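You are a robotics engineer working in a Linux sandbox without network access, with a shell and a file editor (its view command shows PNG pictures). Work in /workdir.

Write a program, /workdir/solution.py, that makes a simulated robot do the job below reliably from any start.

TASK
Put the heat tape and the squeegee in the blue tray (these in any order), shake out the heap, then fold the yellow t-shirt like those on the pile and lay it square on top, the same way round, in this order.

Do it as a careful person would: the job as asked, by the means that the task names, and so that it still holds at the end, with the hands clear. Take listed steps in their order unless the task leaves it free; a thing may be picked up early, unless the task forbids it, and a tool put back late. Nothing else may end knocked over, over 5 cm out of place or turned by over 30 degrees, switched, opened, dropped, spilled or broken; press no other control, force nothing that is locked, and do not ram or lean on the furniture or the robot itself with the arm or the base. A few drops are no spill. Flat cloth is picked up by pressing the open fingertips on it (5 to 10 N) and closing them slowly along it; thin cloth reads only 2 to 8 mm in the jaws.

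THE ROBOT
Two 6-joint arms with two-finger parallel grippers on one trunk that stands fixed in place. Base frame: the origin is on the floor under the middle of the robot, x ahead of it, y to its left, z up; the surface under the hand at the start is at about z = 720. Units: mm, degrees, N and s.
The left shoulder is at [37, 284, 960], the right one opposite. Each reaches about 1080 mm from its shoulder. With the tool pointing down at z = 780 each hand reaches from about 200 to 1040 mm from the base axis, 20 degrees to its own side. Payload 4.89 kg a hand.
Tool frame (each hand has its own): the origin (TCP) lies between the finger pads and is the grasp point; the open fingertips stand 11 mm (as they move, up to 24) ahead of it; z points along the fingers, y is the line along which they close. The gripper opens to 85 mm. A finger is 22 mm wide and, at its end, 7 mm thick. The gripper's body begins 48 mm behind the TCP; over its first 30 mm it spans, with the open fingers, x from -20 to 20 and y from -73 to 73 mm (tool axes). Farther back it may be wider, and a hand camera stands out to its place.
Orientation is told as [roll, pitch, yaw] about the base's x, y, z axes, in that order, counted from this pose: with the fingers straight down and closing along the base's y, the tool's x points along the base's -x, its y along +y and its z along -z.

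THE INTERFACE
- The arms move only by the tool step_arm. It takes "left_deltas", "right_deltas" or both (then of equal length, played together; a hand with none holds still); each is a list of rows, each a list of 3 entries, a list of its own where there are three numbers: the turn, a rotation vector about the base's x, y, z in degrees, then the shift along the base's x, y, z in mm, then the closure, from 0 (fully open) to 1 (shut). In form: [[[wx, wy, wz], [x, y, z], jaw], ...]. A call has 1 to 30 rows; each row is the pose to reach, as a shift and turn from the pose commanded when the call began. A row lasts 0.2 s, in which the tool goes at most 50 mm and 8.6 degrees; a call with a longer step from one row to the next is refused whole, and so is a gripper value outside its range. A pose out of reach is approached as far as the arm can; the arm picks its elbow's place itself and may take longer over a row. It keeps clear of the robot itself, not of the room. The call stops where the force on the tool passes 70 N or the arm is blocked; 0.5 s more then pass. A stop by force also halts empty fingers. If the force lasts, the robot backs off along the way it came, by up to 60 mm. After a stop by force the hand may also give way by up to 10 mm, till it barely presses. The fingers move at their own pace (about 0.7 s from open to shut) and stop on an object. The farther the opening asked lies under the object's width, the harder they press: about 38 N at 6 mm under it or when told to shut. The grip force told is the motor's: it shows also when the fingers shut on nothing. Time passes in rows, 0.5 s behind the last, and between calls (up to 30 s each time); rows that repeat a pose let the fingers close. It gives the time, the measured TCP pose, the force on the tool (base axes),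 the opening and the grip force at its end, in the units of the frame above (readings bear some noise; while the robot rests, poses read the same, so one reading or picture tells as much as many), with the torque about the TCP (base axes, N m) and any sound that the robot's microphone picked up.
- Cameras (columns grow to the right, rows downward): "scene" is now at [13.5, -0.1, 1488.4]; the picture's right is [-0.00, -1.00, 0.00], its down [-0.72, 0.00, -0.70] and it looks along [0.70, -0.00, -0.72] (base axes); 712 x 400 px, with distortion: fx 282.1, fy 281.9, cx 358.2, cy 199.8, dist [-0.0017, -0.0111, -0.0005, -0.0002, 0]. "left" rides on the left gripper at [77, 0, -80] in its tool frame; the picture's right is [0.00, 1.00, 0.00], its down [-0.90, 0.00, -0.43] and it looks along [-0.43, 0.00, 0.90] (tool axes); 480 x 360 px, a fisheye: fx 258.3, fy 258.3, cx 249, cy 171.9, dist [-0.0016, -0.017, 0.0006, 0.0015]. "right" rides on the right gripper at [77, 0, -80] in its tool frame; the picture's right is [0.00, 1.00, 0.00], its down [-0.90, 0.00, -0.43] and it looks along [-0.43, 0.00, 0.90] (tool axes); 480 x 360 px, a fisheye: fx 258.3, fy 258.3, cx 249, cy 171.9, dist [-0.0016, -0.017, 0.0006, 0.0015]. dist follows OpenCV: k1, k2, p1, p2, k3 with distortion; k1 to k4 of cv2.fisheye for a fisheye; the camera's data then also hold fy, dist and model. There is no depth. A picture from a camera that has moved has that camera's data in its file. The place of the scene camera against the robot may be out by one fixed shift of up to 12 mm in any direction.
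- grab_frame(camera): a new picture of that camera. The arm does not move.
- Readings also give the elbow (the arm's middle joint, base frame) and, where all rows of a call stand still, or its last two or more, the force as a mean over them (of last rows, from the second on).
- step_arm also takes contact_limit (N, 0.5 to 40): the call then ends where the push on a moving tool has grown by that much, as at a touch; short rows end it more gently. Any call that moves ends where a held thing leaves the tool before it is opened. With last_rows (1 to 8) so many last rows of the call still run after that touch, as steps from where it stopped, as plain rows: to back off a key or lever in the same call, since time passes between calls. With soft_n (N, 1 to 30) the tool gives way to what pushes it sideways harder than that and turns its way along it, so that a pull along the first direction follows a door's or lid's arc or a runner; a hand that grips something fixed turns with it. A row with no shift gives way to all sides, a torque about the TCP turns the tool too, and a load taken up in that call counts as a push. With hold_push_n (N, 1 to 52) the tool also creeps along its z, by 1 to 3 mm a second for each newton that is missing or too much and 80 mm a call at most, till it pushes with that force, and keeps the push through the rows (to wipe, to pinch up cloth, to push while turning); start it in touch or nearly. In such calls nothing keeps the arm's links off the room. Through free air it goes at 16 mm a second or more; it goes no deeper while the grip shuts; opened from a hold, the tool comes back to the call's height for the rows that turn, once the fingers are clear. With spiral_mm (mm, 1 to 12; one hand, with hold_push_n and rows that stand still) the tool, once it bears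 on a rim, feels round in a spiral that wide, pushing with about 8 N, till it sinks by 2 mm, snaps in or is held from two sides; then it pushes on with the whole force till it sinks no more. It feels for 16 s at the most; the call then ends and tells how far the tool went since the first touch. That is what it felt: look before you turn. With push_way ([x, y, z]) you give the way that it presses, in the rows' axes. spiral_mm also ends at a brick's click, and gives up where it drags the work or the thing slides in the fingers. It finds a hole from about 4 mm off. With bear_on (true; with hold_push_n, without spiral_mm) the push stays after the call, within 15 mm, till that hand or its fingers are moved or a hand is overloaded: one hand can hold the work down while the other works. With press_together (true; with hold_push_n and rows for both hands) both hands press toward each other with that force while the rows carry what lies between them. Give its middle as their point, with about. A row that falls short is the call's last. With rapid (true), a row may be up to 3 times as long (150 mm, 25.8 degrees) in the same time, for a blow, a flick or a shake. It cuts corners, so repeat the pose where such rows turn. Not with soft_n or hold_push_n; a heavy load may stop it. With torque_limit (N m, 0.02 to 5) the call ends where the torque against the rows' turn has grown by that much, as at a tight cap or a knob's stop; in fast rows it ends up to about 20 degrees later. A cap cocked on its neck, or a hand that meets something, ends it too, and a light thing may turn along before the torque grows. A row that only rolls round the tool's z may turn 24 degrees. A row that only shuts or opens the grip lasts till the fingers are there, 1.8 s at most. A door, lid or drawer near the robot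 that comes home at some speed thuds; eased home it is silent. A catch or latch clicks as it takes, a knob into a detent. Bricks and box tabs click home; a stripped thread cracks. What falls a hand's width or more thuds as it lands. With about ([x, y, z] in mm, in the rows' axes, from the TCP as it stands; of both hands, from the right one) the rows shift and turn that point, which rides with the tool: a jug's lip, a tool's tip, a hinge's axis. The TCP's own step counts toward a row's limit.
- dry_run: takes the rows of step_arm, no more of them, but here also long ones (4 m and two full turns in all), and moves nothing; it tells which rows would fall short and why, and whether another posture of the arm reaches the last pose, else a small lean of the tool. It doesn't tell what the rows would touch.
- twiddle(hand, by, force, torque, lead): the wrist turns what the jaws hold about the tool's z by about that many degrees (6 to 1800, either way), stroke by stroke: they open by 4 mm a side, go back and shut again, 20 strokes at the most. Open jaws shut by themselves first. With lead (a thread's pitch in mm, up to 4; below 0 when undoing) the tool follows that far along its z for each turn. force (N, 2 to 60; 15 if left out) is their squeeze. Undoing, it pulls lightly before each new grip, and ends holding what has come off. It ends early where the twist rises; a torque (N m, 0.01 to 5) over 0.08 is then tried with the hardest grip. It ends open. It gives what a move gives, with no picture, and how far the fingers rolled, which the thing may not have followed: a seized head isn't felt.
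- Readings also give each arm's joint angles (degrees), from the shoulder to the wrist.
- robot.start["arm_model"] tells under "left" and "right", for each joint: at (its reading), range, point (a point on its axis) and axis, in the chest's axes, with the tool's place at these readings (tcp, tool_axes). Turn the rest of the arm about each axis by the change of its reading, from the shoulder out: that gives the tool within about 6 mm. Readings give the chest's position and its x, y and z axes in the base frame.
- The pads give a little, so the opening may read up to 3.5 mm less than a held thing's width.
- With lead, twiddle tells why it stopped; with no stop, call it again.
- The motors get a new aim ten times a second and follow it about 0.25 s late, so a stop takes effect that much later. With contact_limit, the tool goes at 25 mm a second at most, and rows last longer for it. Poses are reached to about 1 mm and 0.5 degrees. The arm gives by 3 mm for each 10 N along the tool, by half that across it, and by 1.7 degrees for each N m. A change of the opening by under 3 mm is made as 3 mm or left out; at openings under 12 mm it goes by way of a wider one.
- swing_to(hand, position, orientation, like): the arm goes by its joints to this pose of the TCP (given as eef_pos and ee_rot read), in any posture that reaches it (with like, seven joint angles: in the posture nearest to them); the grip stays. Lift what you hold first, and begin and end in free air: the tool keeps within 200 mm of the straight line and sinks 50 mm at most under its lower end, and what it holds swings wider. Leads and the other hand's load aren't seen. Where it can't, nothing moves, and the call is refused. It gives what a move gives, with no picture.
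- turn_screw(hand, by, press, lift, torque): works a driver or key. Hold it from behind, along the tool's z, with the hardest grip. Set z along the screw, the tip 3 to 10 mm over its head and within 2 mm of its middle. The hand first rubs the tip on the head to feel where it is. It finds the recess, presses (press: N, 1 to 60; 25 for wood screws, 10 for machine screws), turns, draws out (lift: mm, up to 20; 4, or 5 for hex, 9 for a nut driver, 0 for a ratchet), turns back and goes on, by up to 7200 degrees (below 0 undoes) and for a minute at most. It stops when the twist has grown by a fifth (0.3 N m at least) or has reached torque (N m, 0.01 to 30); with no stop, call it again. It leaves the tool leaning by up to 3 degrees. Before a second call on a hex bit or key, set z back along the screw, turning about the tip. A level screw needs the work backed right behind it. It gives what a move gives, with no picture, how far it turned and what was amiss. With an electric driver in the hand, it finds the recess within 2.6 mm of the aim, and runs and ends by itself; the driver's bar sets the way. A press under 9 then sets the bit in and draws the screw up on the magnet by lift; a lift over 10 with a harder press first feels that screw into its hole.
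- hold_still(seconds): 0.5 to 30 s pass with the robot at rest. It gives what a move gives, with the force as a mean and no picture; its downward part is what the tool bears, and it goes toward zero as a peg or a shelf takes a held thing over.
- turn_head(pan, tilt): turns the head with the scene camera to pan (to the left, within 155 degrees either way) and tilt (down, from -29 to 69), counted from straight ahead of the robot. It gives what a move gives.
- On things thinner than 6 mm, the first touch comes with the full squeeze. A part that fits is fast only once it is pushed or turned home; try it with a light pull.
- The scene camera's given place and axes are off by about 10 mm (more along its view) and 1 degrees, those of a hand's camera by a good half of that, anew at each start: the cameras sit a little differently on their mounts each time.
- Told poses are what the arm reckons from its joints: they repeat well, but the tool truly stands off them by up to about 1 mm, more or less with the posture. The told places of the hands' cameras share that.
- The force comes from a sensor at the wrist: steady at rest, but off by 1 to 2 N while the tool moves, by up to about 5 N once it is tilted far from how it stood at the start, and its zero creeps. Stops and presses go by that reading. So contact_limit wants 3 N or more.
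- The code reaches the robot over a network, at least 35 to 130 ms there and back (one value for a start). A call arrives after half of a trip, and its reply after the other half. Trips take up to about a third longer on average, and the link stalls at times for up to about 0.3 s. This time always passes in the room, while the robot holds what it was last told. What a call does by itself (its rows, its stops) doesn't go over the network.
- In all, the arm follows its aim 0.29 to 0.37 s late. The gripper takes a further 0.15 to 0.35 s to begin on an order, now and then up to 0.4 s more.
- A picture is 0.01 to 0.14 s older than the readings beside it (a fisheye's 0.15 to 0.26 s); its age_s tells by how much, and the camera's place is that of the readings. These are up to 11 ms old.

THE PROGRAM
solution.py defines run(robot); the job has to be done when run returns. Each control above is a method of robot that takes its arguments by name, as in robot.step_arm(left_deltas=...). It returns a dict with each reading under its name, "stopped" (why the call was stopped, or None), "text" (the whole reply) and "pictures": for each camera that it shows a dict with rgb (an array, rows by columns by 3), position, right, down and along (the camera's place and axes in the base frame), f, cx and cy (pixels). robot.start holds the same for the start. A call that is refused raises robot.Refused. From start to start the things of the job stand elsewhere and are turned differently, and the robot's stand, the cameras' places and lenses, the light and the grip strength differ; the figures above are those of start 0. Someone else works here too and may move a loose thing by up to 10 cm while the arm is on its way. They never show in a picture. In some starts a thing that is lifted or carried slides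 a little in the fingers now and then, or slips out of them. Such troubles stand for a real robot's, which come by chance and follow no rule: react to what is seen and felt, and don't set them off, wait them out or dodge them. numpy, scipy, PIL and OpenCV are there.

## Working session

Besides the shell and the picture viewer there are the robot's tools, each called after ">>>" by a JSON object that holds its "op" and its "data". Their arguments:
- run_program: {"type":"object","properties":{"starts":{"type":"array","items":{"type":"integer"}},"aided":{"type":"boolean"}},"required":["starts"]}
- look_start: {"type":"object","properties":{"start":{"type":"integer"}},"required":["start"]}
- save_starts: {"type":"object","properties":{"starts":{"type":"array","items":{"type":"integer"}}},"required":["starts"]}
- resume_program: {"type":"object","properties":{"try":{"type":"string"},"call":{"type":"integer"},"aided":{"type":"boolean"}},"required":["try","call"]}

Start 0 reads:
time_s: 0.0
left_eef_pos: [560.7, 200.4, 996.0]
left_ee_rot: [0.0, 0.0, 0.0]
left_force: [0.0, 0.0, 0.0]
left_ft_torque: [0.0, 0.0, 0.0]
left_gripper_width: 85.3
left_grip_force: 0.1
left_joint angles: [9.5, 8.8, 0.0, 102.5, 111.3, 90.0, 9.5]
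left_elbow: [123.0, 402.3, 1380.1]
right_eef_pos: [529.6, -349.8, 1032.2]
right_ee_rot: [0.0, 0.0, 0.0]
right_force: [0.0, 0.0, 0.0]
right_ft_torque: [0.0, 0.0, 0.0]
right_gripper_width: 85.3
right_grip_force: 0.1
right_joint angles: [-7.9, -2.8, 0.0, 109.1, 106.3, 90.0, -7.8]
right_elbow: [40.9, -410.0, 1385.1]
chest position: [0.0, 0.0, 959.9]
chest axes: [[1.0, 0.0, 0.0], [0.0, 1.0, 0.0], [0.0, 0.0, 1.0]]
head pan, tilt: [-0.1, 45.9]
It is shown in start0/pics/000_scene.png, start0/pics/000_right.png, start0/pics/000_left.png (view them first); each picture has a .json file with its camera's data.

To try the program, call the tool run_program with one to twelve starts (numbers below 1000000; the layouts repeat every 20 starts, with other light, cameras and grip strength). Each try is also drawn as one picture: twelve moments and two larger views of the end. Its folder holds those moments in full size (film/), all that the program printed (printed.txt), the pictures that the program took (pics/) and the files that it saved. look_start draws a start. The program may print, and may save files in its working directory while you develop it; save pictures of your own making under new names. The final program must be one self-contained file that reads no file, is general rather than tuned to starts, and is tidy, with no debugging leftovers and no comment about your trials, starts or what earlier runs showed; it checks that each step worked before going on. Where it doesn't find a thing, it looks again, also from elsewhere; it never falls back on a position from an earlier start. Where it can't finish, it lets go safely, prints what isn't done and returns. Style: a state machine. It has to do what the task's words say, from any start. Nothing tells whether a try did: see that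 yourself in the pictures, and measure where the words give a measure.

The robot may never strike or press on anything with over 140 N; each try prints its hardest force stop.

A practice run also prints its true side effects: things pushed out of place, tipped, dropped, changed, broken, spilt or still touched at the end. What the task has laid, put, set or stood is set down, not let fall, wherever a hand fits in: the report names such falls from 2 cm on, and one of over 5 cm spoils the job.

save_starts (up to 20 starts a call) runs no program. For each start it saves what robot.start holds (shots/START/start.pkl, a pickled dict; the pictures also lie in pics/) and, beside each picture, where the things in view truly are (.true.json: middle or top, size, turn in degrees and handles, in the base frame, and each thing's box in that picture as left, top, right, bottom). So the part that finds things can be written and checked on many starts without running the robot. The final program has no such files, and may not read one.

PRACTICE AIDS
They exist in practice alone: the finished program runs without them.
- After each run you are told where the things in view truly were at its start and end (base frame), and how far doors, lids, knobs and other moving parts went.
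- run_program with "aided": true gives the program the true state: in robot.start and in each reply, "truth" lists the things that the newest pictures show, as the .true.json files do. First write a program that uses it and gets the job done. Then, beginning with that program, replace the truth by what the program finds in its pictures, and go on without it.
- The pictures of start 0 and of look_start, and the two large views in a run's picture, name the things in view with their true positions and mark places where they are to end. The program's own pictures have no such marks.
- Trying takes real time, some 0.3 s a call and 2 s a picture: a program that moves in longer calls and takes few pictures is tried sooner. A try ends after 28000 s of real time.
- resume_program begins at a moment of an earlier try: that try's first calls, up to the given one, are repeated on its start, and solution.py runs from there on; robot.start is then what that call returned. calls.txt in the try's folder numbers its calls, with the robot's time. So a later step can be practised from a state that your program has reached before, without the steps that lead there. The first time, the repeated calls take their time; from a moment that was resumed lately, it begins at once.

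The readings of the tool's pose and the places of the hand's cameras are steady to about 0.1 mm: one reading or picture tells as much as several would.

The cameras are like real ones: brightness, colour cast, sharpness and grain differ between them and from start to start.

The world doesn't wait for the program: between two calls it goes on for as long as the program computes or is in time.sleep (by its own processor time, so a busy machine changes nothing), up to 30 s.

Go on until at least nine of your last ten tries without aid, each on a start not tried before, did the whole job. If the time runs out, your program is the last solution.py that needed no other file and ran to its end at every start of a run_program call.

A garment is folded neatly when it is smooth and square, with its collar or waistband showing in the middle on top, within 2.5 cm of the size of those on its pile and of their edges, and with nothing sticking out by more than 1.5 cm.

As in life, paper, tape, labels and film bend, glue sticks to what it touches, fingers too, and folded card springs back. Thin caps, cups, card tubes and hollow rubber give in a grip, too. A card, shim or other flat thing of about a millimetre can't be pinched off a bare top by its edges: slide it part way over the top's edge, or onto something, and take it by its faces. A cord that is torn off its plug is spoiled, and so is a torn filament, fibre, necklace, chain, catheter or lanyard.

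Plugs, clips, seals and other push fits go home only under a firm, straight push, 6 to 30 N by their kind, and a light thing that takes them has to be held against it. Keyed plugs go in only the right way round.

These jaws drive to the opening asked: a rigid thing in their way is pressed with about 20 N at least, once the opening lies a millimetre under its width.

```bash
cd /workdir; ls -laR . | head -50; cat start0/pics/*.json; nproc; free -g; python3 -V; python3 -c "import cv2, numpy, scipy; print(cv2.__version__, numpy.__version__, scipy.__version__)"; pip list 2>/dev/null
```

```text
.:
total 16
drwxr-xr-x  4 agent agent 4096 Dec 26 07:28 .
drwxr-xr-x 22 root  root  4096 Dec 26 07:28 ..
drwxr-xr-x  2 agent agent 4096 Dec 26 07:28 pics
drwxr-xr-x  3 agent agent 4096 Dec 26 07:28 start0

./pics:
total 8
drwxr-xr-x 2 agent agent 4096 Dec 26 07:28 .
drwxr-xr-x 4 agent agent 4096 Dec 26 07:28 ..

./start0:
total 12
drwxr-xr-x 3 agent agent 4096 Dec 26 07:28 .
drwxr-xr-x 4 agent agent 4096 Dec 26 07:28 ..
drwxr-xr-x 2 agent agent 4096 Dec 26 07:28 pics

./start0/pics:
total 928
drwxr-xr-x 2 agent agent   4096 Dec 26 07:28 .
drwxr-xr-x 3 agent agent   4096 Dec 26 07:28 ..
-rw-r--r-- 1 agent agent    270 Jan  1  1970 000_left.json
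-rw-r--r-- 1 agent agent 220880 Jan  1  1970 000_left.png
-rw-r--r-- 1 agent agent    271 Jan  1  1970 000_right.json
-rw-r--r-- 1 agent agent 278572 Jan  1  1970 000_right.png
-rw-r--r-- 1 agent agent    273 Jan  1  1970 000_scene.json
-rw-r--r-- 1 agent agent 424006 Jan  1  1970 000_scene.png
{"position": [484.3, 200.0, 1075.4], "right": [-0.0004, 1.0, -0.001], "down": [0.9025, 0.0007, 0.4307], "along": [0.4307, -0.0008, -0.9025], "f": 258.3, "cx": 249.0, "cy": 171.9, "fy": 258.3, "dist": [-0.0016, -0.017, 0.0006, 0.0015], "model": "fisheye", "age_s": 0.193}{"position": [453.1, -349.5, 1112.2], "right": [0.0001, 1.0, -0.0012], "down": [0.9029, 0.0004, 0.4299], "along": [0.4299, -0.0011, -0.9029], "f": 258.3, "cx": 249.0, "cy": 171.9, "fy": 258.3, "dist": [-0.0016, -0.017, 0.0006, 0.0015], "model": "fisheye", "age_s": 0.233}{"position": [13.5, -0.1, 1488.4], "right": [-0.0011, -1.0, 0.0], "down": [-0.7179, 0.0008, -0.6962], "along": [0.6962, -0.0008, -0.7179], "f": 282.1, "cx": 358.2, "cy": 199.8, "fy": 281.9, "dist": [-0.0017, -0.0111, -0.0005, -0.0002, 0], "model": "radial", "age_s": 0.032}2
               total        used        free      shared  buff/cache   available
Mem:               3           0           3           0           0           3
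Swap:              0           0           0
Python 3.13.15
4.12.0 2.3.5 1.16.1
```

View /workdir/start0/pics/000_scene.png

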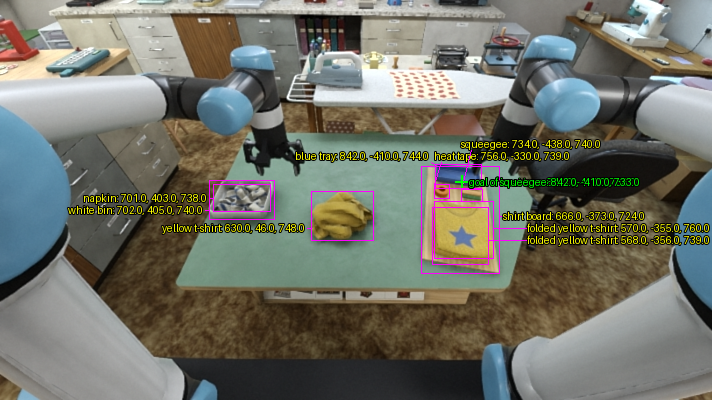

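View /workdir/start0/pics/000_left.png

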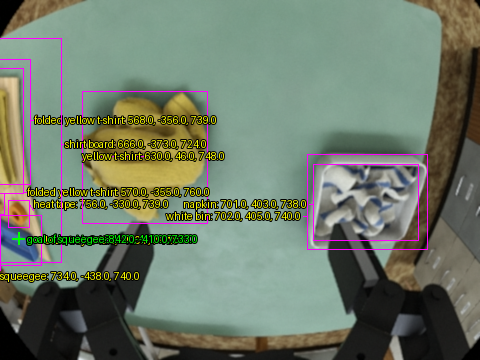

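View /workdir/start0/pics/000_right.png

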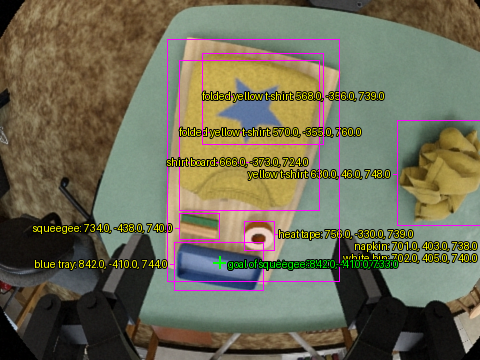

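>>> {"op": "save_starts", "data": {"starts": [0,1,2,3,4,5,6,7,8,9,10,11,12,13,14,15,16,17,18,19]}}

```text
shots/0: start.pkl, pics/000_scene.true.json, pics/000_right.true.json, pics/000_left.true.json
shots/1: start.pkl, pics/000_scene.true.json, pics/000_right.true.json, pics/000_left.true.json
shots/2: start.pkl, pics/000_scene.true.json, pics/000_right.true.json, pics/000_left.true.json
shots/3: start.pkl, pics/000_scene.true.json, pics/000_right.true.json, pics/000_left.true.json
shots/4: start.pkl, pics/000_scene.true.json, pics/000_right.true.json, pics/000_left.true.json
shots/5: start.pkl, pics/000_scene.true.json, pics/000_right.true.json, pics/000_left.true.json
shots/6: start.pkl, pics/000_scene.true.json, pics/000_right.true.json, pics/000_left.true.json
shots/7: start.pkl, pics/000_scene.true.json, pics/000_right.true.json, pics/000_left.true.json
shots/8: start.pkl, pics/000_scene.true.json, pics/000_right.true.json, pics/000_left.true.json
shots/9: start.pkl, pics/000_scene.true.json, pics/000_right.true.json, pics/000_left.true.json
shots/10: start.pkl, pics/000_scene.true.json, pics/000_right.true.json, pics/000_left.true.json
shots/11: start.pkl, pics/000_scene.true.json, pics/000_right.true.json, pics/000_left.true.json
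shots/12: start.pkl, pics/000_scene.true.json, pics/000_right.true.json, pics/000_left.true.json
shots/13: start.pkl, pics/000_scene.true.json, pics/000_right.true.json, pics/000_left.true.json
shots/14: start.pkl, pics/000_scene.true.json, pics/000_right.true.json, pics/000_left.true.json
shots/15: start.pkl, pics/000_scene.true.json, pics/000_right.true.json, pics/000_left.true.json
shots/16: start.pkl, pics/000_scene.true.json, pics/000_right.true.json, pics/000_left.true.json
shots/17: start.pkl, pics/000_scene.true.json, pics/000_right.true.json, pics/000_left.true.json
shots/18: start.pkl, pics/000_scene.true.json, pics/000_right.true.json, pics/000_left.true.json
shots/19: start.pkl, pics/000_scene.true.json, pics/000_right.true.json, pics/000_left.true.json
```

```bash
cd /workdir; ls -R shots/0; cat shots/0/pics/000_scene.true.json; python3 -c "
import pickle
d=pickle.load(open('shots/0/start.pkl','rb'))
for k,v in d.items():
    if k=='pictures':
        for c,p in v.items(): print(c,{a:(b if a!='rgb' else b.shape) for a,b in p.items()})
    else: print(k,repr(v))
"
```

```text
shots/0:
pics
start.pkl

shots/0/pics:
000_left.json
000_left.png
000_left.true.json
000_right.json
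000_right.png
000_right.true.json
000_scene.json
000_scene.png
000_scene.true.json
{"time_s": 0.0, "things": [{"name": "heat tape", "centre": [756.0, -330.0, 739.0], "size": [54.0, 54.0, 20.0], "yaw": -102.0, "tilt": 0, "foot_top_z": [729.0, 749.0], "box": [434, 184, 449, 198]}, {"name": "tee tray", "top": [842.0, -410.0, 733.0], "size": [164.0, 79.0], "yaw": -102.0}, {"name": "squeegee", "centre": [734.0, -438.0, 740.0], "size": [70.0, 36.0, 22.0], "yaw": -102.0, "tilt": 0, "foot_top_z": [729.0, 751.0], "box": [461, 189, 482, 201]}, {"name": "yellow t-shirt", "centre": [630.0, 46.0, 748.0], "corners": [[623.0, -65.0, 731.0], [750.0, 8.0, 727.0], [626.0, 146.0, 758.0], [533.0, 117.0, 733.0]], "top_z": 793.0, "own_corners": [[565.0, 59.0, 722.0], [601.0, -25.0, 722.0], [634.0, -50.0, 721.0], [579.0, 125.0, 721.0]], "lies_open": 0.2, "neck": [731.0, 33.0, 722.0], "box": [311, 191, 373, 240]}, {"name": "folded yellow t-shirt", "centre": [570.0, -355.0, 760.0], "size": [189.0, 229.0, 21.0], "yaw": -101.0, "tilt": 0, "foot_top_z": [750.0, 771.0], "box": [434, 201, 493, 258]}, {"name": "folded yellow t-shirt", "centre": [568.0, -356.0, 739.0], "size": [189.0, 229.0, 21.0], "yaw": -103.0, "tilt": 0, "foot_top_z": [727.0, 751.0], "box": [432, 207, 488, 264]}, {"name": "shirt board", "centre": [666.0, -373.0, 724.0], "size": [230.0, 460.0, 9.0], "yaw": -102.0, "tilt": 0, "foot_top_z": [720.0, 729.0], "box": [421, 166, 499, 273]}, {"name": "napkin", "centre": [701.0, 403.0, 738.0], "corners": [[626.0, 324.0, 739.0], [775.0, 314.0, 734.0], [774.0, 483.0, 725.0], [632.0, 496.0, 729.0]], "top_z": 766.0, "own_corners": [[625.0, 484.0, 725.0], [630.0, 325.0, 724.0], [775.0, 314.0, 734.0], [774.0, 483.0, 725.0]], "lies_open": 0.36, "box": [213, 184, 270, 211]}, {"name": "white bin", "centre":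 [702.0, 405.0, 740.0], "size": [190.0, 160.0, 40.0], "yaw": -90.0, "tilt": 0, "foot_top_z": [720.0, 760.0], "box": [209, 180, 274, 219]}, {"name": "blue tray", "centre": [842.0, -410.0, 744.0], "size": [170.0, 85.0, 30.0], "yaw": -102.0, "tilt": 0, "foot_top_z": [729.0, 759.0], "box": [435, 164, 481, 188]}]}stopped None
text 'time_s: 0.0\nleft_eef_pos: [560.7, 200.4, 996.0]\nleft_ee_rot: [0.0, 0.0, 0.0]\nleft_force: [0.0, 0.0, 0.0]\nleft_ft_torque: [0.0, 0.0, 0.0]\nleft_gripper_width: 85.3\nleft_grip_force: 0.1\nleft_joint angles: [9.5, 8.8, 0.0, 102.5, 111.3, 90.0, 9.5]\nleft_elbow: [123.0, 402.3, 1380.1]\nright_eef_pos: [529.6, -349.8, 1032.2]\nright_ee_rot: [0.0, 0.0, 0.0]\nright_force: [0.0, 0.0, 0.0]\nright_ft_torque: [0.0, 0.0, 0.0]\nright_gripper_width: 85.3\nright_grip_force: 0.1\nright_joint angles: [-7.9, -2.8, 0.0, 109.1, 106.3, 90.0, -7.8]\nright_elbow: [40.9, -410.0, 1385.1]\nchest position: [0.0, 0.0, 959.9]\nchest axes: [[1.0, 0.0, 0.0], [0.0, 1.0, 0.0], [0.0, 0.0, 1.0]]\nhead pan, tilt: [-0.1, 45.9]'
time_s 0.0
left_eef_pos [560.7, 200.4, 996.0]
left_ee_rot [0.0, 0.0, 0.0]
left_force [0.0, 0.0, 0.0]
left_ft_torque [0.0, 0.0, 0.0]
left_gripper_width 85.3
left_grip_force 0.1
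left_joint angles [9.5, 8.8, 0.0, 102.5, 111.3, 90.0, 9.5]
left_elbow [123.0, 402.3, 1380.1]
right_eef_pos [529.6, -349.8, 1032.2]
right_ee_rot [0.0, 0.0, 0.0]
right_force [0.0, 0.0, 0.0]
right_ft_torque [0.0, 0.0, 0.0]
right_gripper_width 85.3
right_grip_force 0.1
right_joint angles [-7.9, -2.8, 0.0, 109.1, 106.3, 90.0, -7.8]
right_elbow [40.9, -410.0, 1385.1]
chest position [0.0, 0.0, 959.9]
chest axes [[1.0, 0.0, 0.0], [0.0, 1.0, 0.0], [0.0, 0.0, 1.0]]
head pan, tilt [-0.1, 45.9]
scene {'position': array([ 1.3500e+01, -1.0000e-01,  1.4884e+03]), 'right': array([-0.0011, -1.    ,  0.    ]), 'down': array([-0.7179,  0.0008, -0.6962]), 'along': array([ 0.6962, -0.0008, -0.7179]), 'f': 282.1, 'cx': 358.2, 'cy': 199.8, 'fy': 281.9, 'dist': array([-0.0017, -0.0111, -0.0005, -0.0002,  0.    ]), 'model': 'radial', 'age_s': 0.032, 'rgb': (400, 712, 3)}
right {'position': array([ 453.1, -349.5, 1112.2]), 'right': array([ 1.0e-04,  1.0e+00, -1.2e-03]), 'down': array([9.029e-01, 4.000e-04, 4.299e-01]), 'along': array([ 0.4299, -0.0011, -0.9029]), 'f': 258.3, 'cx': 249.0, 'cy': 171.9, 'fy': 258.3, 'dist': array([-0.0016, -0.017 ,  0.0006,  0.0015]), 'model': 'fisheye', 'age_s': 0.233, 'rgb': (360, 480, 3)}
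left {'position': array([ 484.3,  200. , 1075.4]), 'right': array([-4.e-04,  1.e+00, -1.e-03]), 'down': array([9.025e-01, 7.000e-04, 4.307e-01]), 'along': array([ 4.307e-01, -8.000e-04, -9.025e-01]), 'f': 258.3, 'cx': 249.0, 'cy': 171.9, 'fy': 258.3, 'dist': array([-0.0016, -0.017 ,  0.0006,  0.0015]), 'model': 'fisheye', 'age_s': 0.193, 'rgb': (360, 480, 3)}
arm_model {'left': {'at': [9.51, 8.77, 0.0, 102.52, 111.32, 89.98, 9.52], 'range': [[-170.0, 170.0], [-95.0, 112.0], [0.0, 0.0], [2.0, 164.0], [-66.0, 273.0], [-170.0, 170.0], [-175.0, 175.0]], 'point': [[60.0, 420.0, 0.0], [37.2, 283.9, 0.0], [37.2, 283.9, 0.0], [122.7, 402.4, 420.0], [483.0, 342.0, 277.7], [462.0, 216.8, 277.7], [560.7, 200.2, 177.8]], 'axis': [[0.0, 0.0, -1.0], [0.1652, 0.9863, 0.0], [0.0, 0.0, 0.0], [0.1652, 0.9863, 0.0], [-0.1652, -0.9863, 0.0], [0.9863, -0.1652, 0.0006], [-0.0005, 0.0004, 1.0]], 'slides': [False, False, False, False, False, False, False], 'tcp': [560.8, 200.2, 35.8], 'tool_axes': [[-1.0, -0.0002, -0.0005], [-0.0002, 1.0, -0.0004], [0.0005, -0.0004, -1.0]]}, 'right': {'at': [-7.85, -2.78, 0.0, 109.09, 106.29, 90.01, -7.83], 'range': [[-170.0, 170.0], [-95.0, 112.0], [0.0, 0.0], [2.0, 164.0], [-66.0, 273.0], [-170.0, 170.0], [-175.0, 175.0]], 'point': [[60.0, -420.0, 0.0], [78.9, -283.3, 0.0], [78.9, -283.3, 0.0], [40.6, -410.3, 424.5], [413.3, -461.7, 314.4], [430.6, -335.9, 314.4], [529.6, -349.5, 214.3]], 'axis': [[0.0, 0.0, 1.0], [0.1367, 0.9906, 0.0], [0.0, 0.0, 0.0], [0.1367, 0.9906, 0.0], [-0.1367, -0.9906, 0.0], [-0.9906, 0.1367, 0.0004], [-0.0005, -0.0002, -1.0]], 'slides': [False, False, False, False, False, False, False], 'tcp': [529.6, -349.6, 72.3], 'tool_axes': [[-1.0, 0.0004, 0.0005], [0.0004, 1.0, -0.0002], [-0.0005, -0.0002, -1.0]]}}
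```

```bash
cd /workdir; mkdir -p tmp; python3 -c "
import pickle,cv2,numpy as np
ims=[]
for s in range(20):
    d=pickle.load(open(f'shots/{s}/start.pkl','rb'))
    im=d['pictures']['scene']['rgb'][:,:,::-1].copy()
    im=im[90:330,130:600]
    cv2.putText(im,str(s),(5,20),0,0.7,(0,0,255),2)
    ims.append(im)
for k in range(2):
    a=ims[k*10:k*10+10]+[np.zeros_like(ims[0])]*2
    cv2.imwrite(f'tmp/all{k}.png',np.vstack([np.hstack(a[i*3:i*3+3]) for i in range(4)]))
"
```

```text
(no output)
```

View /workdir/tmp/all0.png

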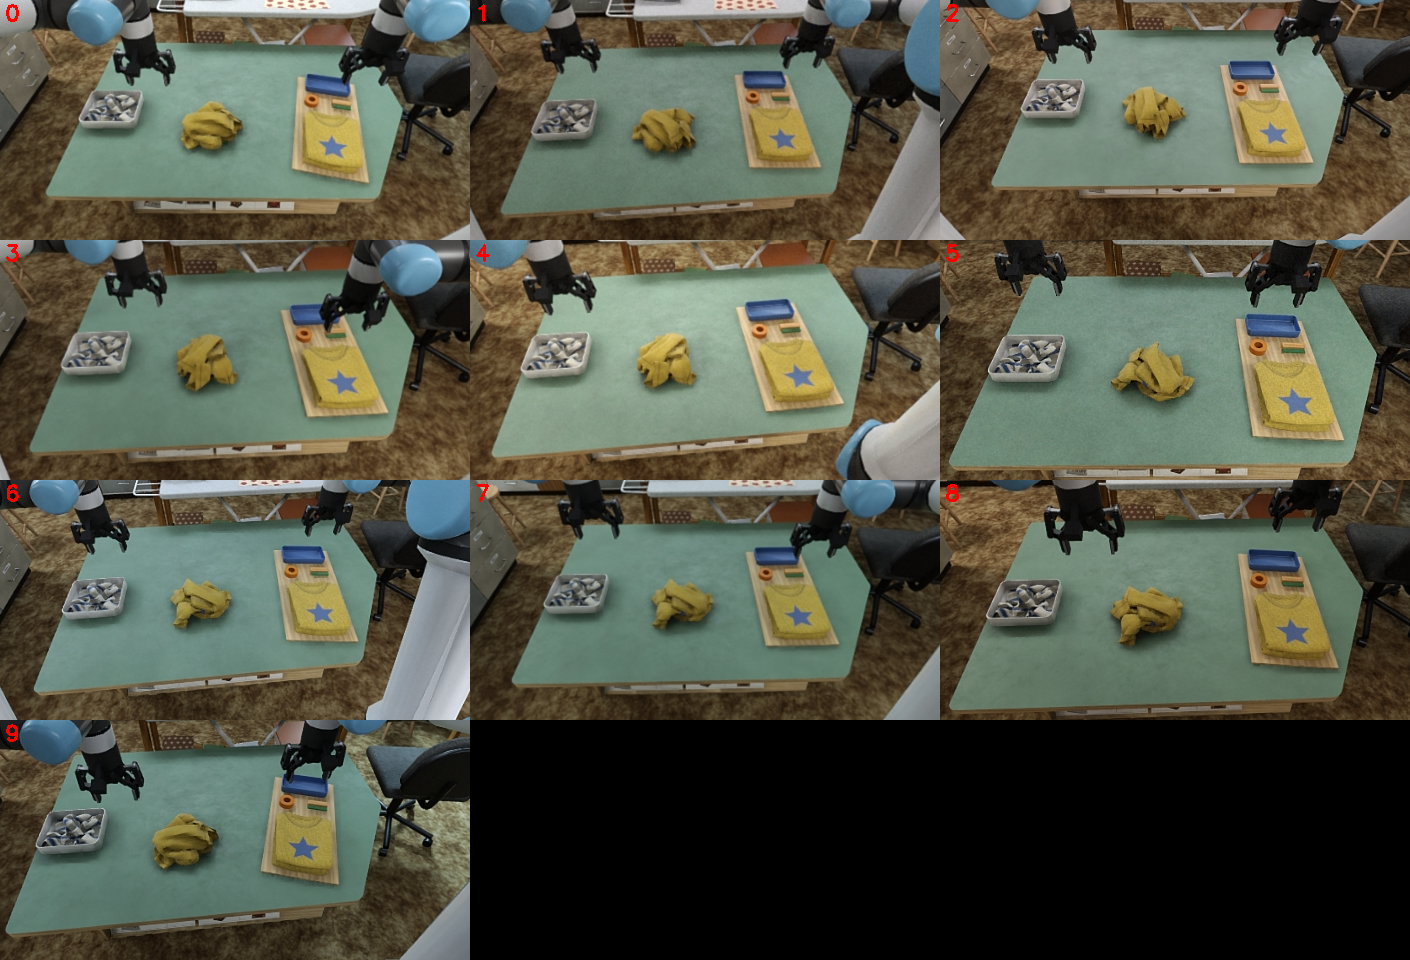

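View /workdir/tmp/all1.png

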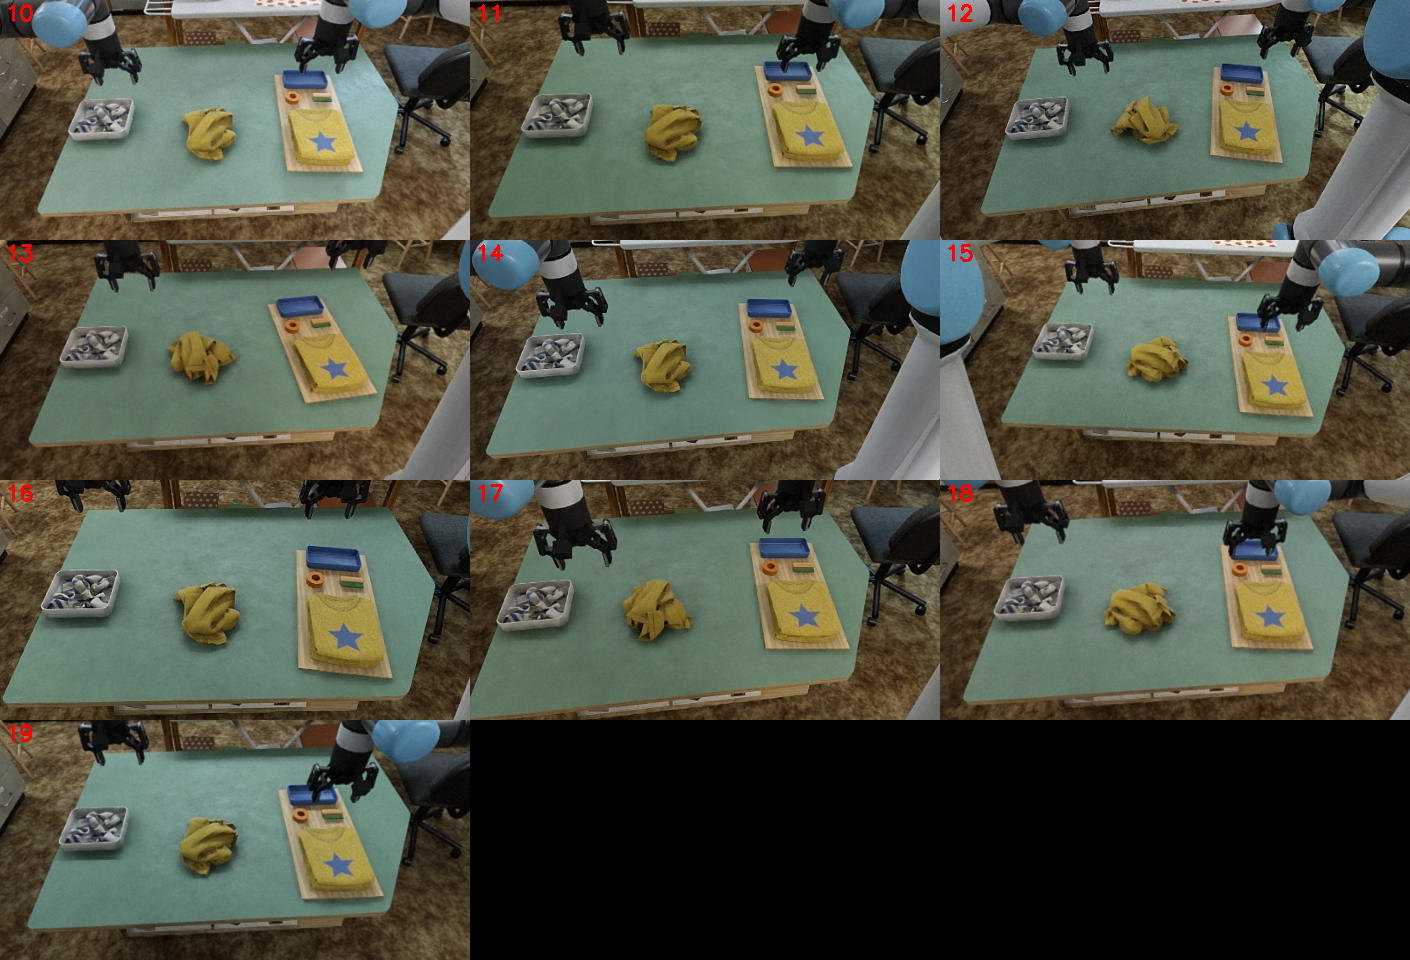

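```bash
cd /workdir; python3 -c "
import json
for s in range(20):
    T={}
    for c in ['scene','left','right']:
        for t in json.load(open(f'shots/{s}/pics/000_{c}.true.json'))['things']:
            T[(t['name'],str(t.get('centre')))]=t
    print('--',s)
    for (n,_),t in T.items():
        if n=='tee tray': continue
        print('  ',n,[int(x) for x in t.get('centre',t.get('top'))],[int(x) for x in t.get('size',[])],t.get('yaw',''),t.get('foot_top_z',t.get('top_z')),t.get('lies_open',''))
" | sed 's/\.0//g; s/, /,/g' | head -120
```

```text
-- 0
   heat tape [756,-330,739] [54,54,20] -102 [729,749] 
   squeegee [734,-438,740] [70,36,22] -102 [729,751] 
   yellow t-shirt [630,46,748] []  793 0.2
   folded yellow t-shirt [570,-355,760] [189,229,21] -101 [750,771] 
   folded yellow t-shirt [568,-356,739] [189,229,21] -103 [727,751] 
   shirt board [666,-373,724] [230,460,9] -102 [720,729] 
   napkin [701,403,738] []  766 0.36
   white bin [702,405,740] [190,160,40] -90 [720,760] 
   blue tray [842,-410,744] [170,85,30] -102 [729,759] 
-- 1
   heat tape [777,-285,739] [54,54,20] -94 [729,749] 
   squeegee [770,-395,740] [70,36,22] -94 [729,751] 
   yellow t-shirt [635,52,748] []  793 0.2
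   folded yellow t-shirt [596,-337,760] [189,229,21] -92 [750,771] 
   folded yellow t-shirt [595,-336,739] [189,229,21] -95 [727,751] 
   shirt board [694,-340,724] [230,460,9] -94 [720,729] 
   napkin [701,403,738] []  766 0.36
   white bin [702,405,740] [190,160,40] -90 [720,760] 
   blue tray [873,-351,744] [170,85,30] -94 [729,759] 
-- 2
   heat tape [747,-279,739] [54,54,20] -90 [729,749] 
   squeegee [747,-389,740] [70,36,22] -90 [729,751] 
   yellow t-shirt [641,54,748] []  793 0.2
   folded yellow t-shirt [570,-341,760] [189,229,21] -89 [750,771] 
   folded yellow t-shirt [568,-338,739] [189,229,21] -92 [727,751] 
   shirt board [667,-339,724] [230,460,9] -90 [720,729] 
   napkin [702,403,738] []  766 0.36
   white bin [702,405,740] [190,160,40] -90 [720,760] 
   blue tray [847,-340,744] [170,85,30] -90 [729,759] 
-- 3
   heat tape [745,-290,739] [54,54,20] -90 [729,749] 
   squeegee [745,-400,740] [70,36,22] -90 [729,751] 
   yellow t-shirt [648,50,748] []  793 0.21
   folded yellow t-shirt [568,-353,760] [189,229,21] -89 [750,771] 
   folded yellow t-shirt [566,-350,739] [189,229,21] -91 [727,751] 
   shirt board [665,-350,724] [230,460,9] -90 [720,729] 
   napkin [701,403,738] []  766 0.36
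   white bin [702,405,740] [190,160,40] -90 [720,760] 
   blue tray [845,-349,744] [170,85,30] -90 [729,759] 
-- 4
   heat tape [745,-280,739] [54,54,20] -89 [729,749] 
   squeegee [747,-390,740] [70,36,22] -89 [729,751] 
   yellow t-shirt [649,49,748] []  793 0.21
   napkin [702,403,738] []  766 0.36
   white bin [702,405,740] [190,160,40] -90 [720,760] 
   folded yellow t-shirt [569,-346,760] [189,229,21] -88 [750,771] 
   folded yellow t-shirt [568,-342,739] [189,229,21] -90 [727,751] 
-- 5
   heat tape [747,-296,739] [54,54,20] -93 [729,749] 
   squeegee [740,-405,740] [70,36,22] -93 [729,751] 
   yellow t-shirt [642,32,748] []  793 0.2
   napkin [702,403,738] []  766 0.36
   folded yellow t-shirt [566,-348,760] [189,229,21] -92 [750,771] 
   white bin [702,405,740] [190,160,40] -90 [720,760] 
   folded yellow t-shirt [564,-347,739] [189,229,21] -95 [727,751] 
   shirt board [663,-351,724] [230,460,9] -93 [720,729] 
   blue tray [843,-361,744] [170,85,30] -93 [729,759] 
-- 6
   heat tape [766,-332,739] [54,54,20] -97 [729,749] 
   squeegee [752,-441,740] [70,36,22] -97 [729,751] 
   yellow t-shirt [647,35,748] []  793 0.2
   folded yellow t-shirt [582,-372,760] [189,229,21] -96 [750,771] 
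   shirt board [679,-381,724] [230,460,9] -97 [720,729] 
   napkin [701,403,738] []  766 0.36
   folded yellow t-shirt [581,-374,739] [189,229,21] -98 [727,751] 
   white bin [702,405,740] [190,160,40] -90 [720,760] 
   blue tray [858,-403,744] [170,85,30] -97 [729,759] 
-- 7
   heat tape [786,-288,739] [54,54,20] -90 [729,749] 
   squeegee [786,-398,740] [70,36,22] -90 [729,751] 
   yellow t-shirt [647,35,748] []  793 0.2
   folded yellow t-shirt [609,-351,760] [189,229,21] -89 [750,771] 
   folded yellow t-shirt [608,-348,739] [189,229,21] -91 [727,751] 
   shirt board [706,-348,724] [230,460,9] -90 [720,729] 
   napkin [702,403,738] []  766 0.36
   blue tray [886,-348,744] [170,85,30] -90 [729,759] 
   white bin [702,405,740] [190,160,40] -90 [720,760] 
-- 8
   heat tape [774,-336,739] [54,54,20] -96 [729,749] 
   squeegee [762,-445,740] [70,36,22] -96 [729,751] 
   yellow t-shirt [648,36,748] []  793 0.21
   folded yellow t-shirt [591,-379,760] [189,229,21] -95 [750,771] 
   folded yellow t-shirt [589,-381,739] [189,229,21] -98 [727,751] 
   shirt board [688,-387,724] [230,460,9] -96 [720,729] 
   blue tray [867,-406,744] [170,85,30] -96 [729,759] 
-- 9
   heat tape [770,-327,739] [54,54,20] -108 [729,749] 
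   squeegee [737,-432,740] [70,36,22] -108 [729,751] 
   yellow t-shirt [629,46,748] []  793 0.2
   folded yellow t-shirt [582,-334,760] [189,229,21] -106 [750,771] 
   folded yellow t-shirt [581,-330,739] [189,229,21] -109 [727,751] 
   shirt board [676,-360,724] [230,460,9] -108 [720,729] 
   napkin [701,403,738] []  766 0.36
   white bin [702,405,740] [190,160,40] -90 [720,760] 
   blue tray [847,-415,744] [170,85,30] -108 [729,759] 
-- 10
   heat tape [773,-282,739] [54,54,20] -94 [729,749] 
   squeegee [766,-391,740] [70,36,22] -94 [729,751] 
   yellow t-shirt [632,36,748] []  793 0.2
   folded yellow t-shirt [592,-333,760] [189,229,21] -93 [750,771] 
   folded yellow t-shirt [591,-332,739] [189,229,21] -95 [727,751] 
   napkin [702,403,738] []  766 0.36
   white bin [702,405,740] [190,160,40] -90 [720,760] 
   shirt board [689,-336,724] [230,460,9] -94 [720,729] 
   blue tray [869,-348,744] [170,85,30] -94 [729,759] 
-- 11
   heat tape [785,-331,739] [54,54,20] -93 [729,749] 
   squeegee [779,-441,740] [70,36,22] -93 [729,751] 
   yellow t-shirt [630,39,748] []  793 0.2
   folded yellow t-shirt [605,-383,760] [189,229,21] -92 [750,771] 
   folded yellow t-shirt [603,-382,739] [189,229,21] -95 [727,751] 
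   shirt board [702,-386,724] [230,460,9] -93 [720,729] 
   blue tray [882,-397,744] [170,85,30] -93 [729,759] 
   napkin [702,403,738] []  766 0.36
   white bin [702,405,740] [190,160,40] -90 [720,760] 
-- 12
   heat tape [767,-351,739] [54,54,20] -105 [729,749] 
   squeegee [738,-457,740] [70,36,22] -105 [729,751] 
   yellow t-shirt [641,-18,748] []  793 0.2
```

```bash
cd /workdir; python3 -c "
import json,pickle
for s in range(20):
    T={}
    for c in ['scene','left','right']:
        for t in json.load(open(f'shots/{s}/pics/000_{c}.true.json'))['things']:
            T[t['name']]=t
    d=pickle.load(open(f'shots/{s}/start.pkl','rb'))
    y=T['yellow t-shirt']; b=T.get('shirt board',{})
    p=d['pictures']['scene']
    print(s,b.get('centre'),b.get('yaw'),'|',y['centre'],y['neck'],'|',T.get('white bin',{}).get('centre'),'|',p['position'],p['f'],d['left_eef_pos'],d['right_eef_pos'],d['left_ee_rot'],d['right_ee_rot'], d['text'].split('\n')[-1])
" | sed 's/\.0//g; s/, /,/g'; python3 -c "
import pickle,cv2,numpy as np
ims=[]
for s in [0,5,16,8]:
    d=pickle.load(open(f'shots/{s}/start.pkl','rb'))
    im=d['pictures']['right']['rgb'][:,:,::-1].copy()
    ims.append(cv2.resize(im,None,fx=1.6,fy=1.6,interpolation=cv2.INTER_CUBIC))
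cv2.imwrite('tmp/a.png',np.vstack([np.hstack(ims[:2]),np.hstack(ims[2:])]))
"
```

```text
0 [666,-373,724] -102 | [630,46,748] [731,33,722] | [702,405,740] | [ 1.3500e+01 -1000e-01  1.4884e+03] 282.1 [560.7,200.4,996] [529.6,-349.8,1032.2] [0,0,0] [0,0,0] head pan,tilt: [-0.1,45.9]
1 [694,-340,724] -94 | [635,52,748] [701,-25,722] | [702,405,740] | [  12.4   -7.  1487.3] 276.7 [675.9,292.7,981.9] [662.9,-369.4,982.1] [0,0,0] [-0.1,-0.1,0.1] head pan,tilt: [-4.1,46.5]
2 [667,-339,724] -90 | [641,54,748] [647,-48,722] | [702,405,740] | [  10.5   -3.1 1484.2] 275.2 [598,255.6,1004.9] [589.4,-341.9,1036] [0,0,0] [0,0,0] head pan,tilt: [-1.9,48.3]
3 [665,-350,724] -90 | [648,50,748] [587,-31,722] | [702,405,740] | [  11.3   -6.8 1485.6] 305.9 [656.1,203.7,975.7] [535.4,-311.7,972.6] [0,0,0] [0,0,0] head pan,tilt: [-4,47.5]
4 None None | [649,49,748] [577,-23,722] | [702,405,740] | [  11.7   -7.8 1486.4] 299.1 [593.6,259.1,1016] [376.2,-630.9,981] [0,0,0] [0,0,0] head pan,tilt: [-4.6,47]
5 [663,-351,724] -93 | [642,32,748] [607,128,722] | [702,405,740] | [ 1.4200e+01 -1000e+00  1.4895e+03] 337 [664.6,299.8,1013.3] [591.3,-241,1037.7] [0,0,-0.1] [0,0,0] head pan,tilt: [-0.6,45.2]
6 [679,-381,724] -97 | [647,35,748] [566,97,722] | [702,405,740] | [  11.8  -10.6 1486.6] 267.5 [685.7,290.6,965.9] [707.2,-378.2,966.4] [0,0,0] [0,0,0] head pan,tilt: [-6.2,46.9]
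7 [706,-348,724] -90 | [647,35,748] [567,98,722] | [702,405,740] | [  12.5   -2.6 1487. ] 277.1 [619.3,233.4,1053.3] [610.1,-347.1,983.7] [0.1,-0.1,0] [0,0,-0.1] head pan,tilt: [-1.5,46.7]
8 [688,-387,724] -96 | [648,36,748] [559,84,722] | None | [  13.3   -3.4 1488.2] 322.8 [544.5,135.5,1069.8] [628.2,-324,1056.2] [0.1,-0.1,0] [0,0,0] head pan,tilt: [-2,46]
9 [676,-360,724] -108 | [629,46,748] [731,40,722] | [702,405,740] | [  10.7  -10.6 1485.2] 295 [591.7,190.8,972.4] [577,-290.2,1009.5] [0,0,0] [0,0,0] head pan,tilt: [-6.2,47.7]
10 [689,-336,724] -94 | [632,36,748] [696,115,722] | [702,405,740] | [  12.1   -4.7 1486.5] 285.7 [614.4,268.2,985.1] [583.1,-272.2,1025.4] [0.1,0,0.1] [0,0,0] head pan,tilt: [-2.8,46.9]
11 [702,-386,724] -93 | [630,39,748] [717,91,722] | [702,405,740] | [  12.3   -5.  1486.9] 302.4 [616.4,186.6,1054.3] [616.4,-314.2,981.6] [0,0.1,0] [0,0,0] head pan,tilt: [-2.9,46.7]
12 [674,-388,724] -105 | [641,-18,748] [617,81,722] | [702,355,740] | [  11.3  -11.5 1486.2] 275.1 [652,128.1,973.3] [629.3,-428,1000.9] [0,0,0] [0,0,0] head pan,tilt: [-6.7,47.2]
13 [692,-355,724] -84 | [641,54,748] [651,-48,722] | [702,405,740] | [  10.9   -6.3 1485. ] 285.3 [645.2,200.4,1022.6] [684.3,-375.1,1043.8] [0,-0.1,0] [-0.1,-0.1,0] head pan,tilt: [-3.7,47.8]
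14 [690,-370,724] -97 | [632,35,748] [693,117,722] | [702,405,740] | [  10.8  -10.7 1485.3] 286.6 [561.6,214.1,1000.8] [664.7,-398.4,1010.9] [0,0,0] [0,0,0] head pan,tilt: [-6.3,47.7]
15 [659,-345,724] -92 | [631,49,748] [725,10,722] | [702,405,740] | [  12.5    3.6 1487. ] 270.5 [674.5,234.6,999.3] [536.6,-289.3,1004.4] [0,0,0] [0,0,0] head pan,tilt: [2.1,46.7]
16 [657,-346,724] -98 | [632,35,748] [692,118,722] | [702,405,740] | [  12.2   -1.7 1486.4] 335.8 [664.6,256,1061.6] [684.4,-263.2,1023.4] [0,0,-0.1] [0,0,-0.1] head pan,tilt: [-1,47]
17 [688,-391,724] -97 | [647,51,748] [597,-38,722] | [702,405,740] | [  12.2  -10.5 1487.3] 319.2 [535.8,167.4,1037.6] [621.3,-291,1023.1] [0,-0.2,0] [0,-0.1,-0.1] head pan,tilt: [-6.1,46.5]
18 [693,-349,724] -96 | [633,51,748] [715,-9,722] | [702,405,740] | [  12.4   -7.1 1487.2] 305.9 [600.4,256.3,1049.9] [595.3,-246,978.8] [0,-0.1,0] [0,0,-0.1] head pan,tilt: [-4.1,46.6]
19 [645,-340,724] -91 | [630,40,748] [721,86,722] | [702,405,740] | [  10.9   -5.8 1485. ] 297.9 [641.5,231.5,1045.8] [535.2,-278.2,992.2] [0,0,0] [0,0,-0.1] head pan,tilt: [-3.4,47.8]
```

View /workdir/tmp/a.png

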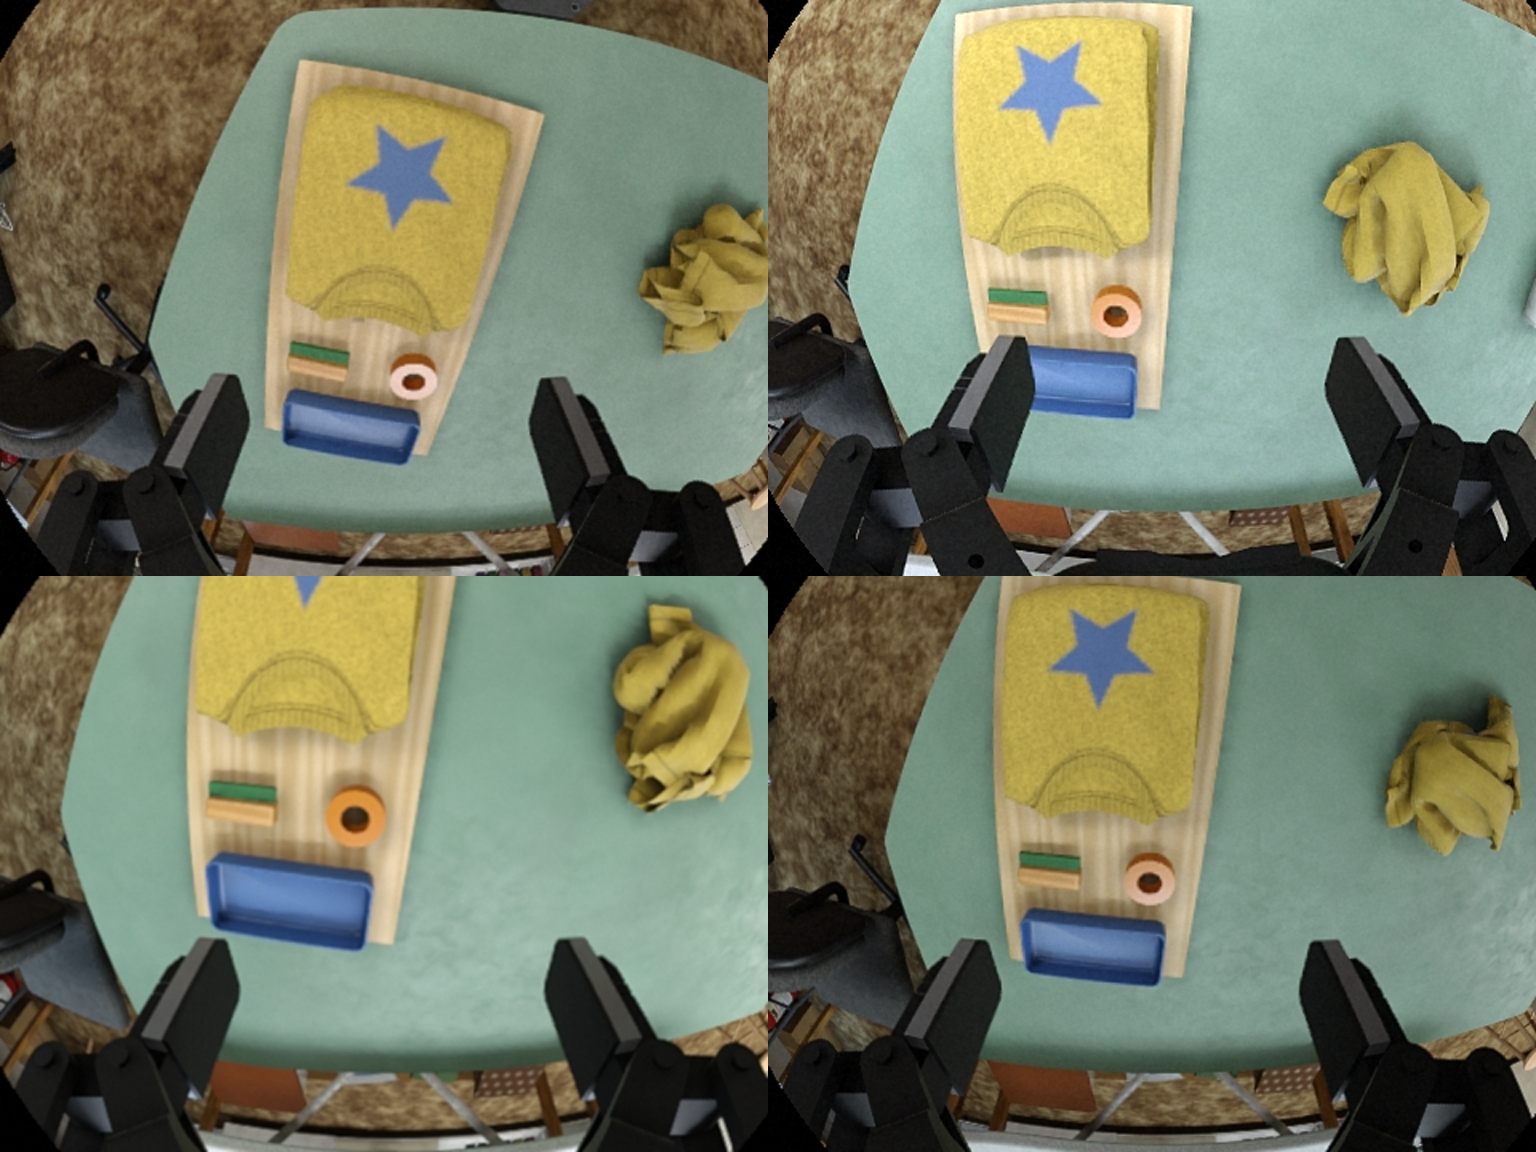

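```bash
cd /workdir; mkdir -p dev; cat > dev/cam.py <<'EOF'
import numpy as np, cv2, json, pickle
def project(pic, P):
    d = np.asarray(P, float) - np.asarray(pic["position"], float)
    x, y, z = (d @ np.asarray(pic[k], float) for k in ("right", "down", "along"))
    k = pic["dist"]
    if pic["model"] == "fisheye":
        r = np.maximum(np.hypot(x, y), 1e-9)
        t = np.arctan2(r, z)
        s = t * (1 + k[0]*t**2 + k[1]*t**4 + k[2]*t**6 + k[3]*t**8) / r
        u, v = x*s, y*s
        bad = t > 1.25
    else:
        bad = z < 1
        z = np.maximum(z, 1)
        a, b = x/z, y/z
        r2 = a*a + b*b
        bad = bad | (r2 > 3)
        s = 1 + k[0]*r2 + k[1]*r2**2 + k[4]*r2**3
        u = a*s + 2*k[2]*a*b + k[3]*(r2 + 2*a*a)
        v = b*s + k[2]*(r2 + 2*b*b) + 2*k[3]*a*b
    uv = np.stack([pic["f"]*u + pic["cx"], pic["fy"]*v + pic["cy"]], -1)
    uv[bad] = -1e4
    return uv
def ortho(pic, z, x0=300, x1=1150, y0=-700, y1=650, res=1.0):
    xs = np.arange(x1, x0, -res); ys = np.arange(y1, y0, -res)
    X, Y = np.meshgrid(xs, ys, indexing="ij")
    uv = project(pic, np.stack([X, Y, np.full_like(X, z)], -1)).astype(np.float32)
    return cv2.remap(pic["rgb"], uv[..., 0], uv[..., 1], cv2.INTER_CUBIC)
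def load(path):
    p = json.load(open(path[:-4] + ".json"))
    p["rgb"] = cv2.imread(path)[:, :, ::-1].copy()
    return p
def grid(im, x1=1150, y1=650, res=1.0, step=100):
    im = im.copy(); h, w = im.shape[:2]
    for x in range(int(x1)//step*step, int(x1-h*res), -step):
        r = int((x1-x)/res); cv2.line(im, (0, r), (12, r), (255,255,255), 1); cv2.putText(im, str(x), (14, r+4), 0, 0.4, (255,255,255), 1)
        for y in range(int(y1)//step*step, int(y1-w*res), -step):
            cv2.circle(im, (int((y1-y)/res), r), 1, (255,0,0), -1)
    for y in range(int(y1)//step*step, int(y1-w*res), -step):
        c = int((y1-y)/res); cv2.putText(im, str(y), (c-12, 12), 0, 0.4, (255,255,255), 1)
    return im
EOF
python3 -c "
import sys; sys.path.insert(0,'dev')
from cam import *
o=[]
for s in [5,12]:
    d=pickle.load(open(f'shots/{s}/start.pkl','rb'))
    o.append(grid(ortho(d['pictures']['scene'],720,300,1200,-800,700,1.5),1200,700,1.5))
cv2.imwrite('tmp/a.png',np.vstack(o)[:,:,::-1])
"
```

```text
(no output)
```

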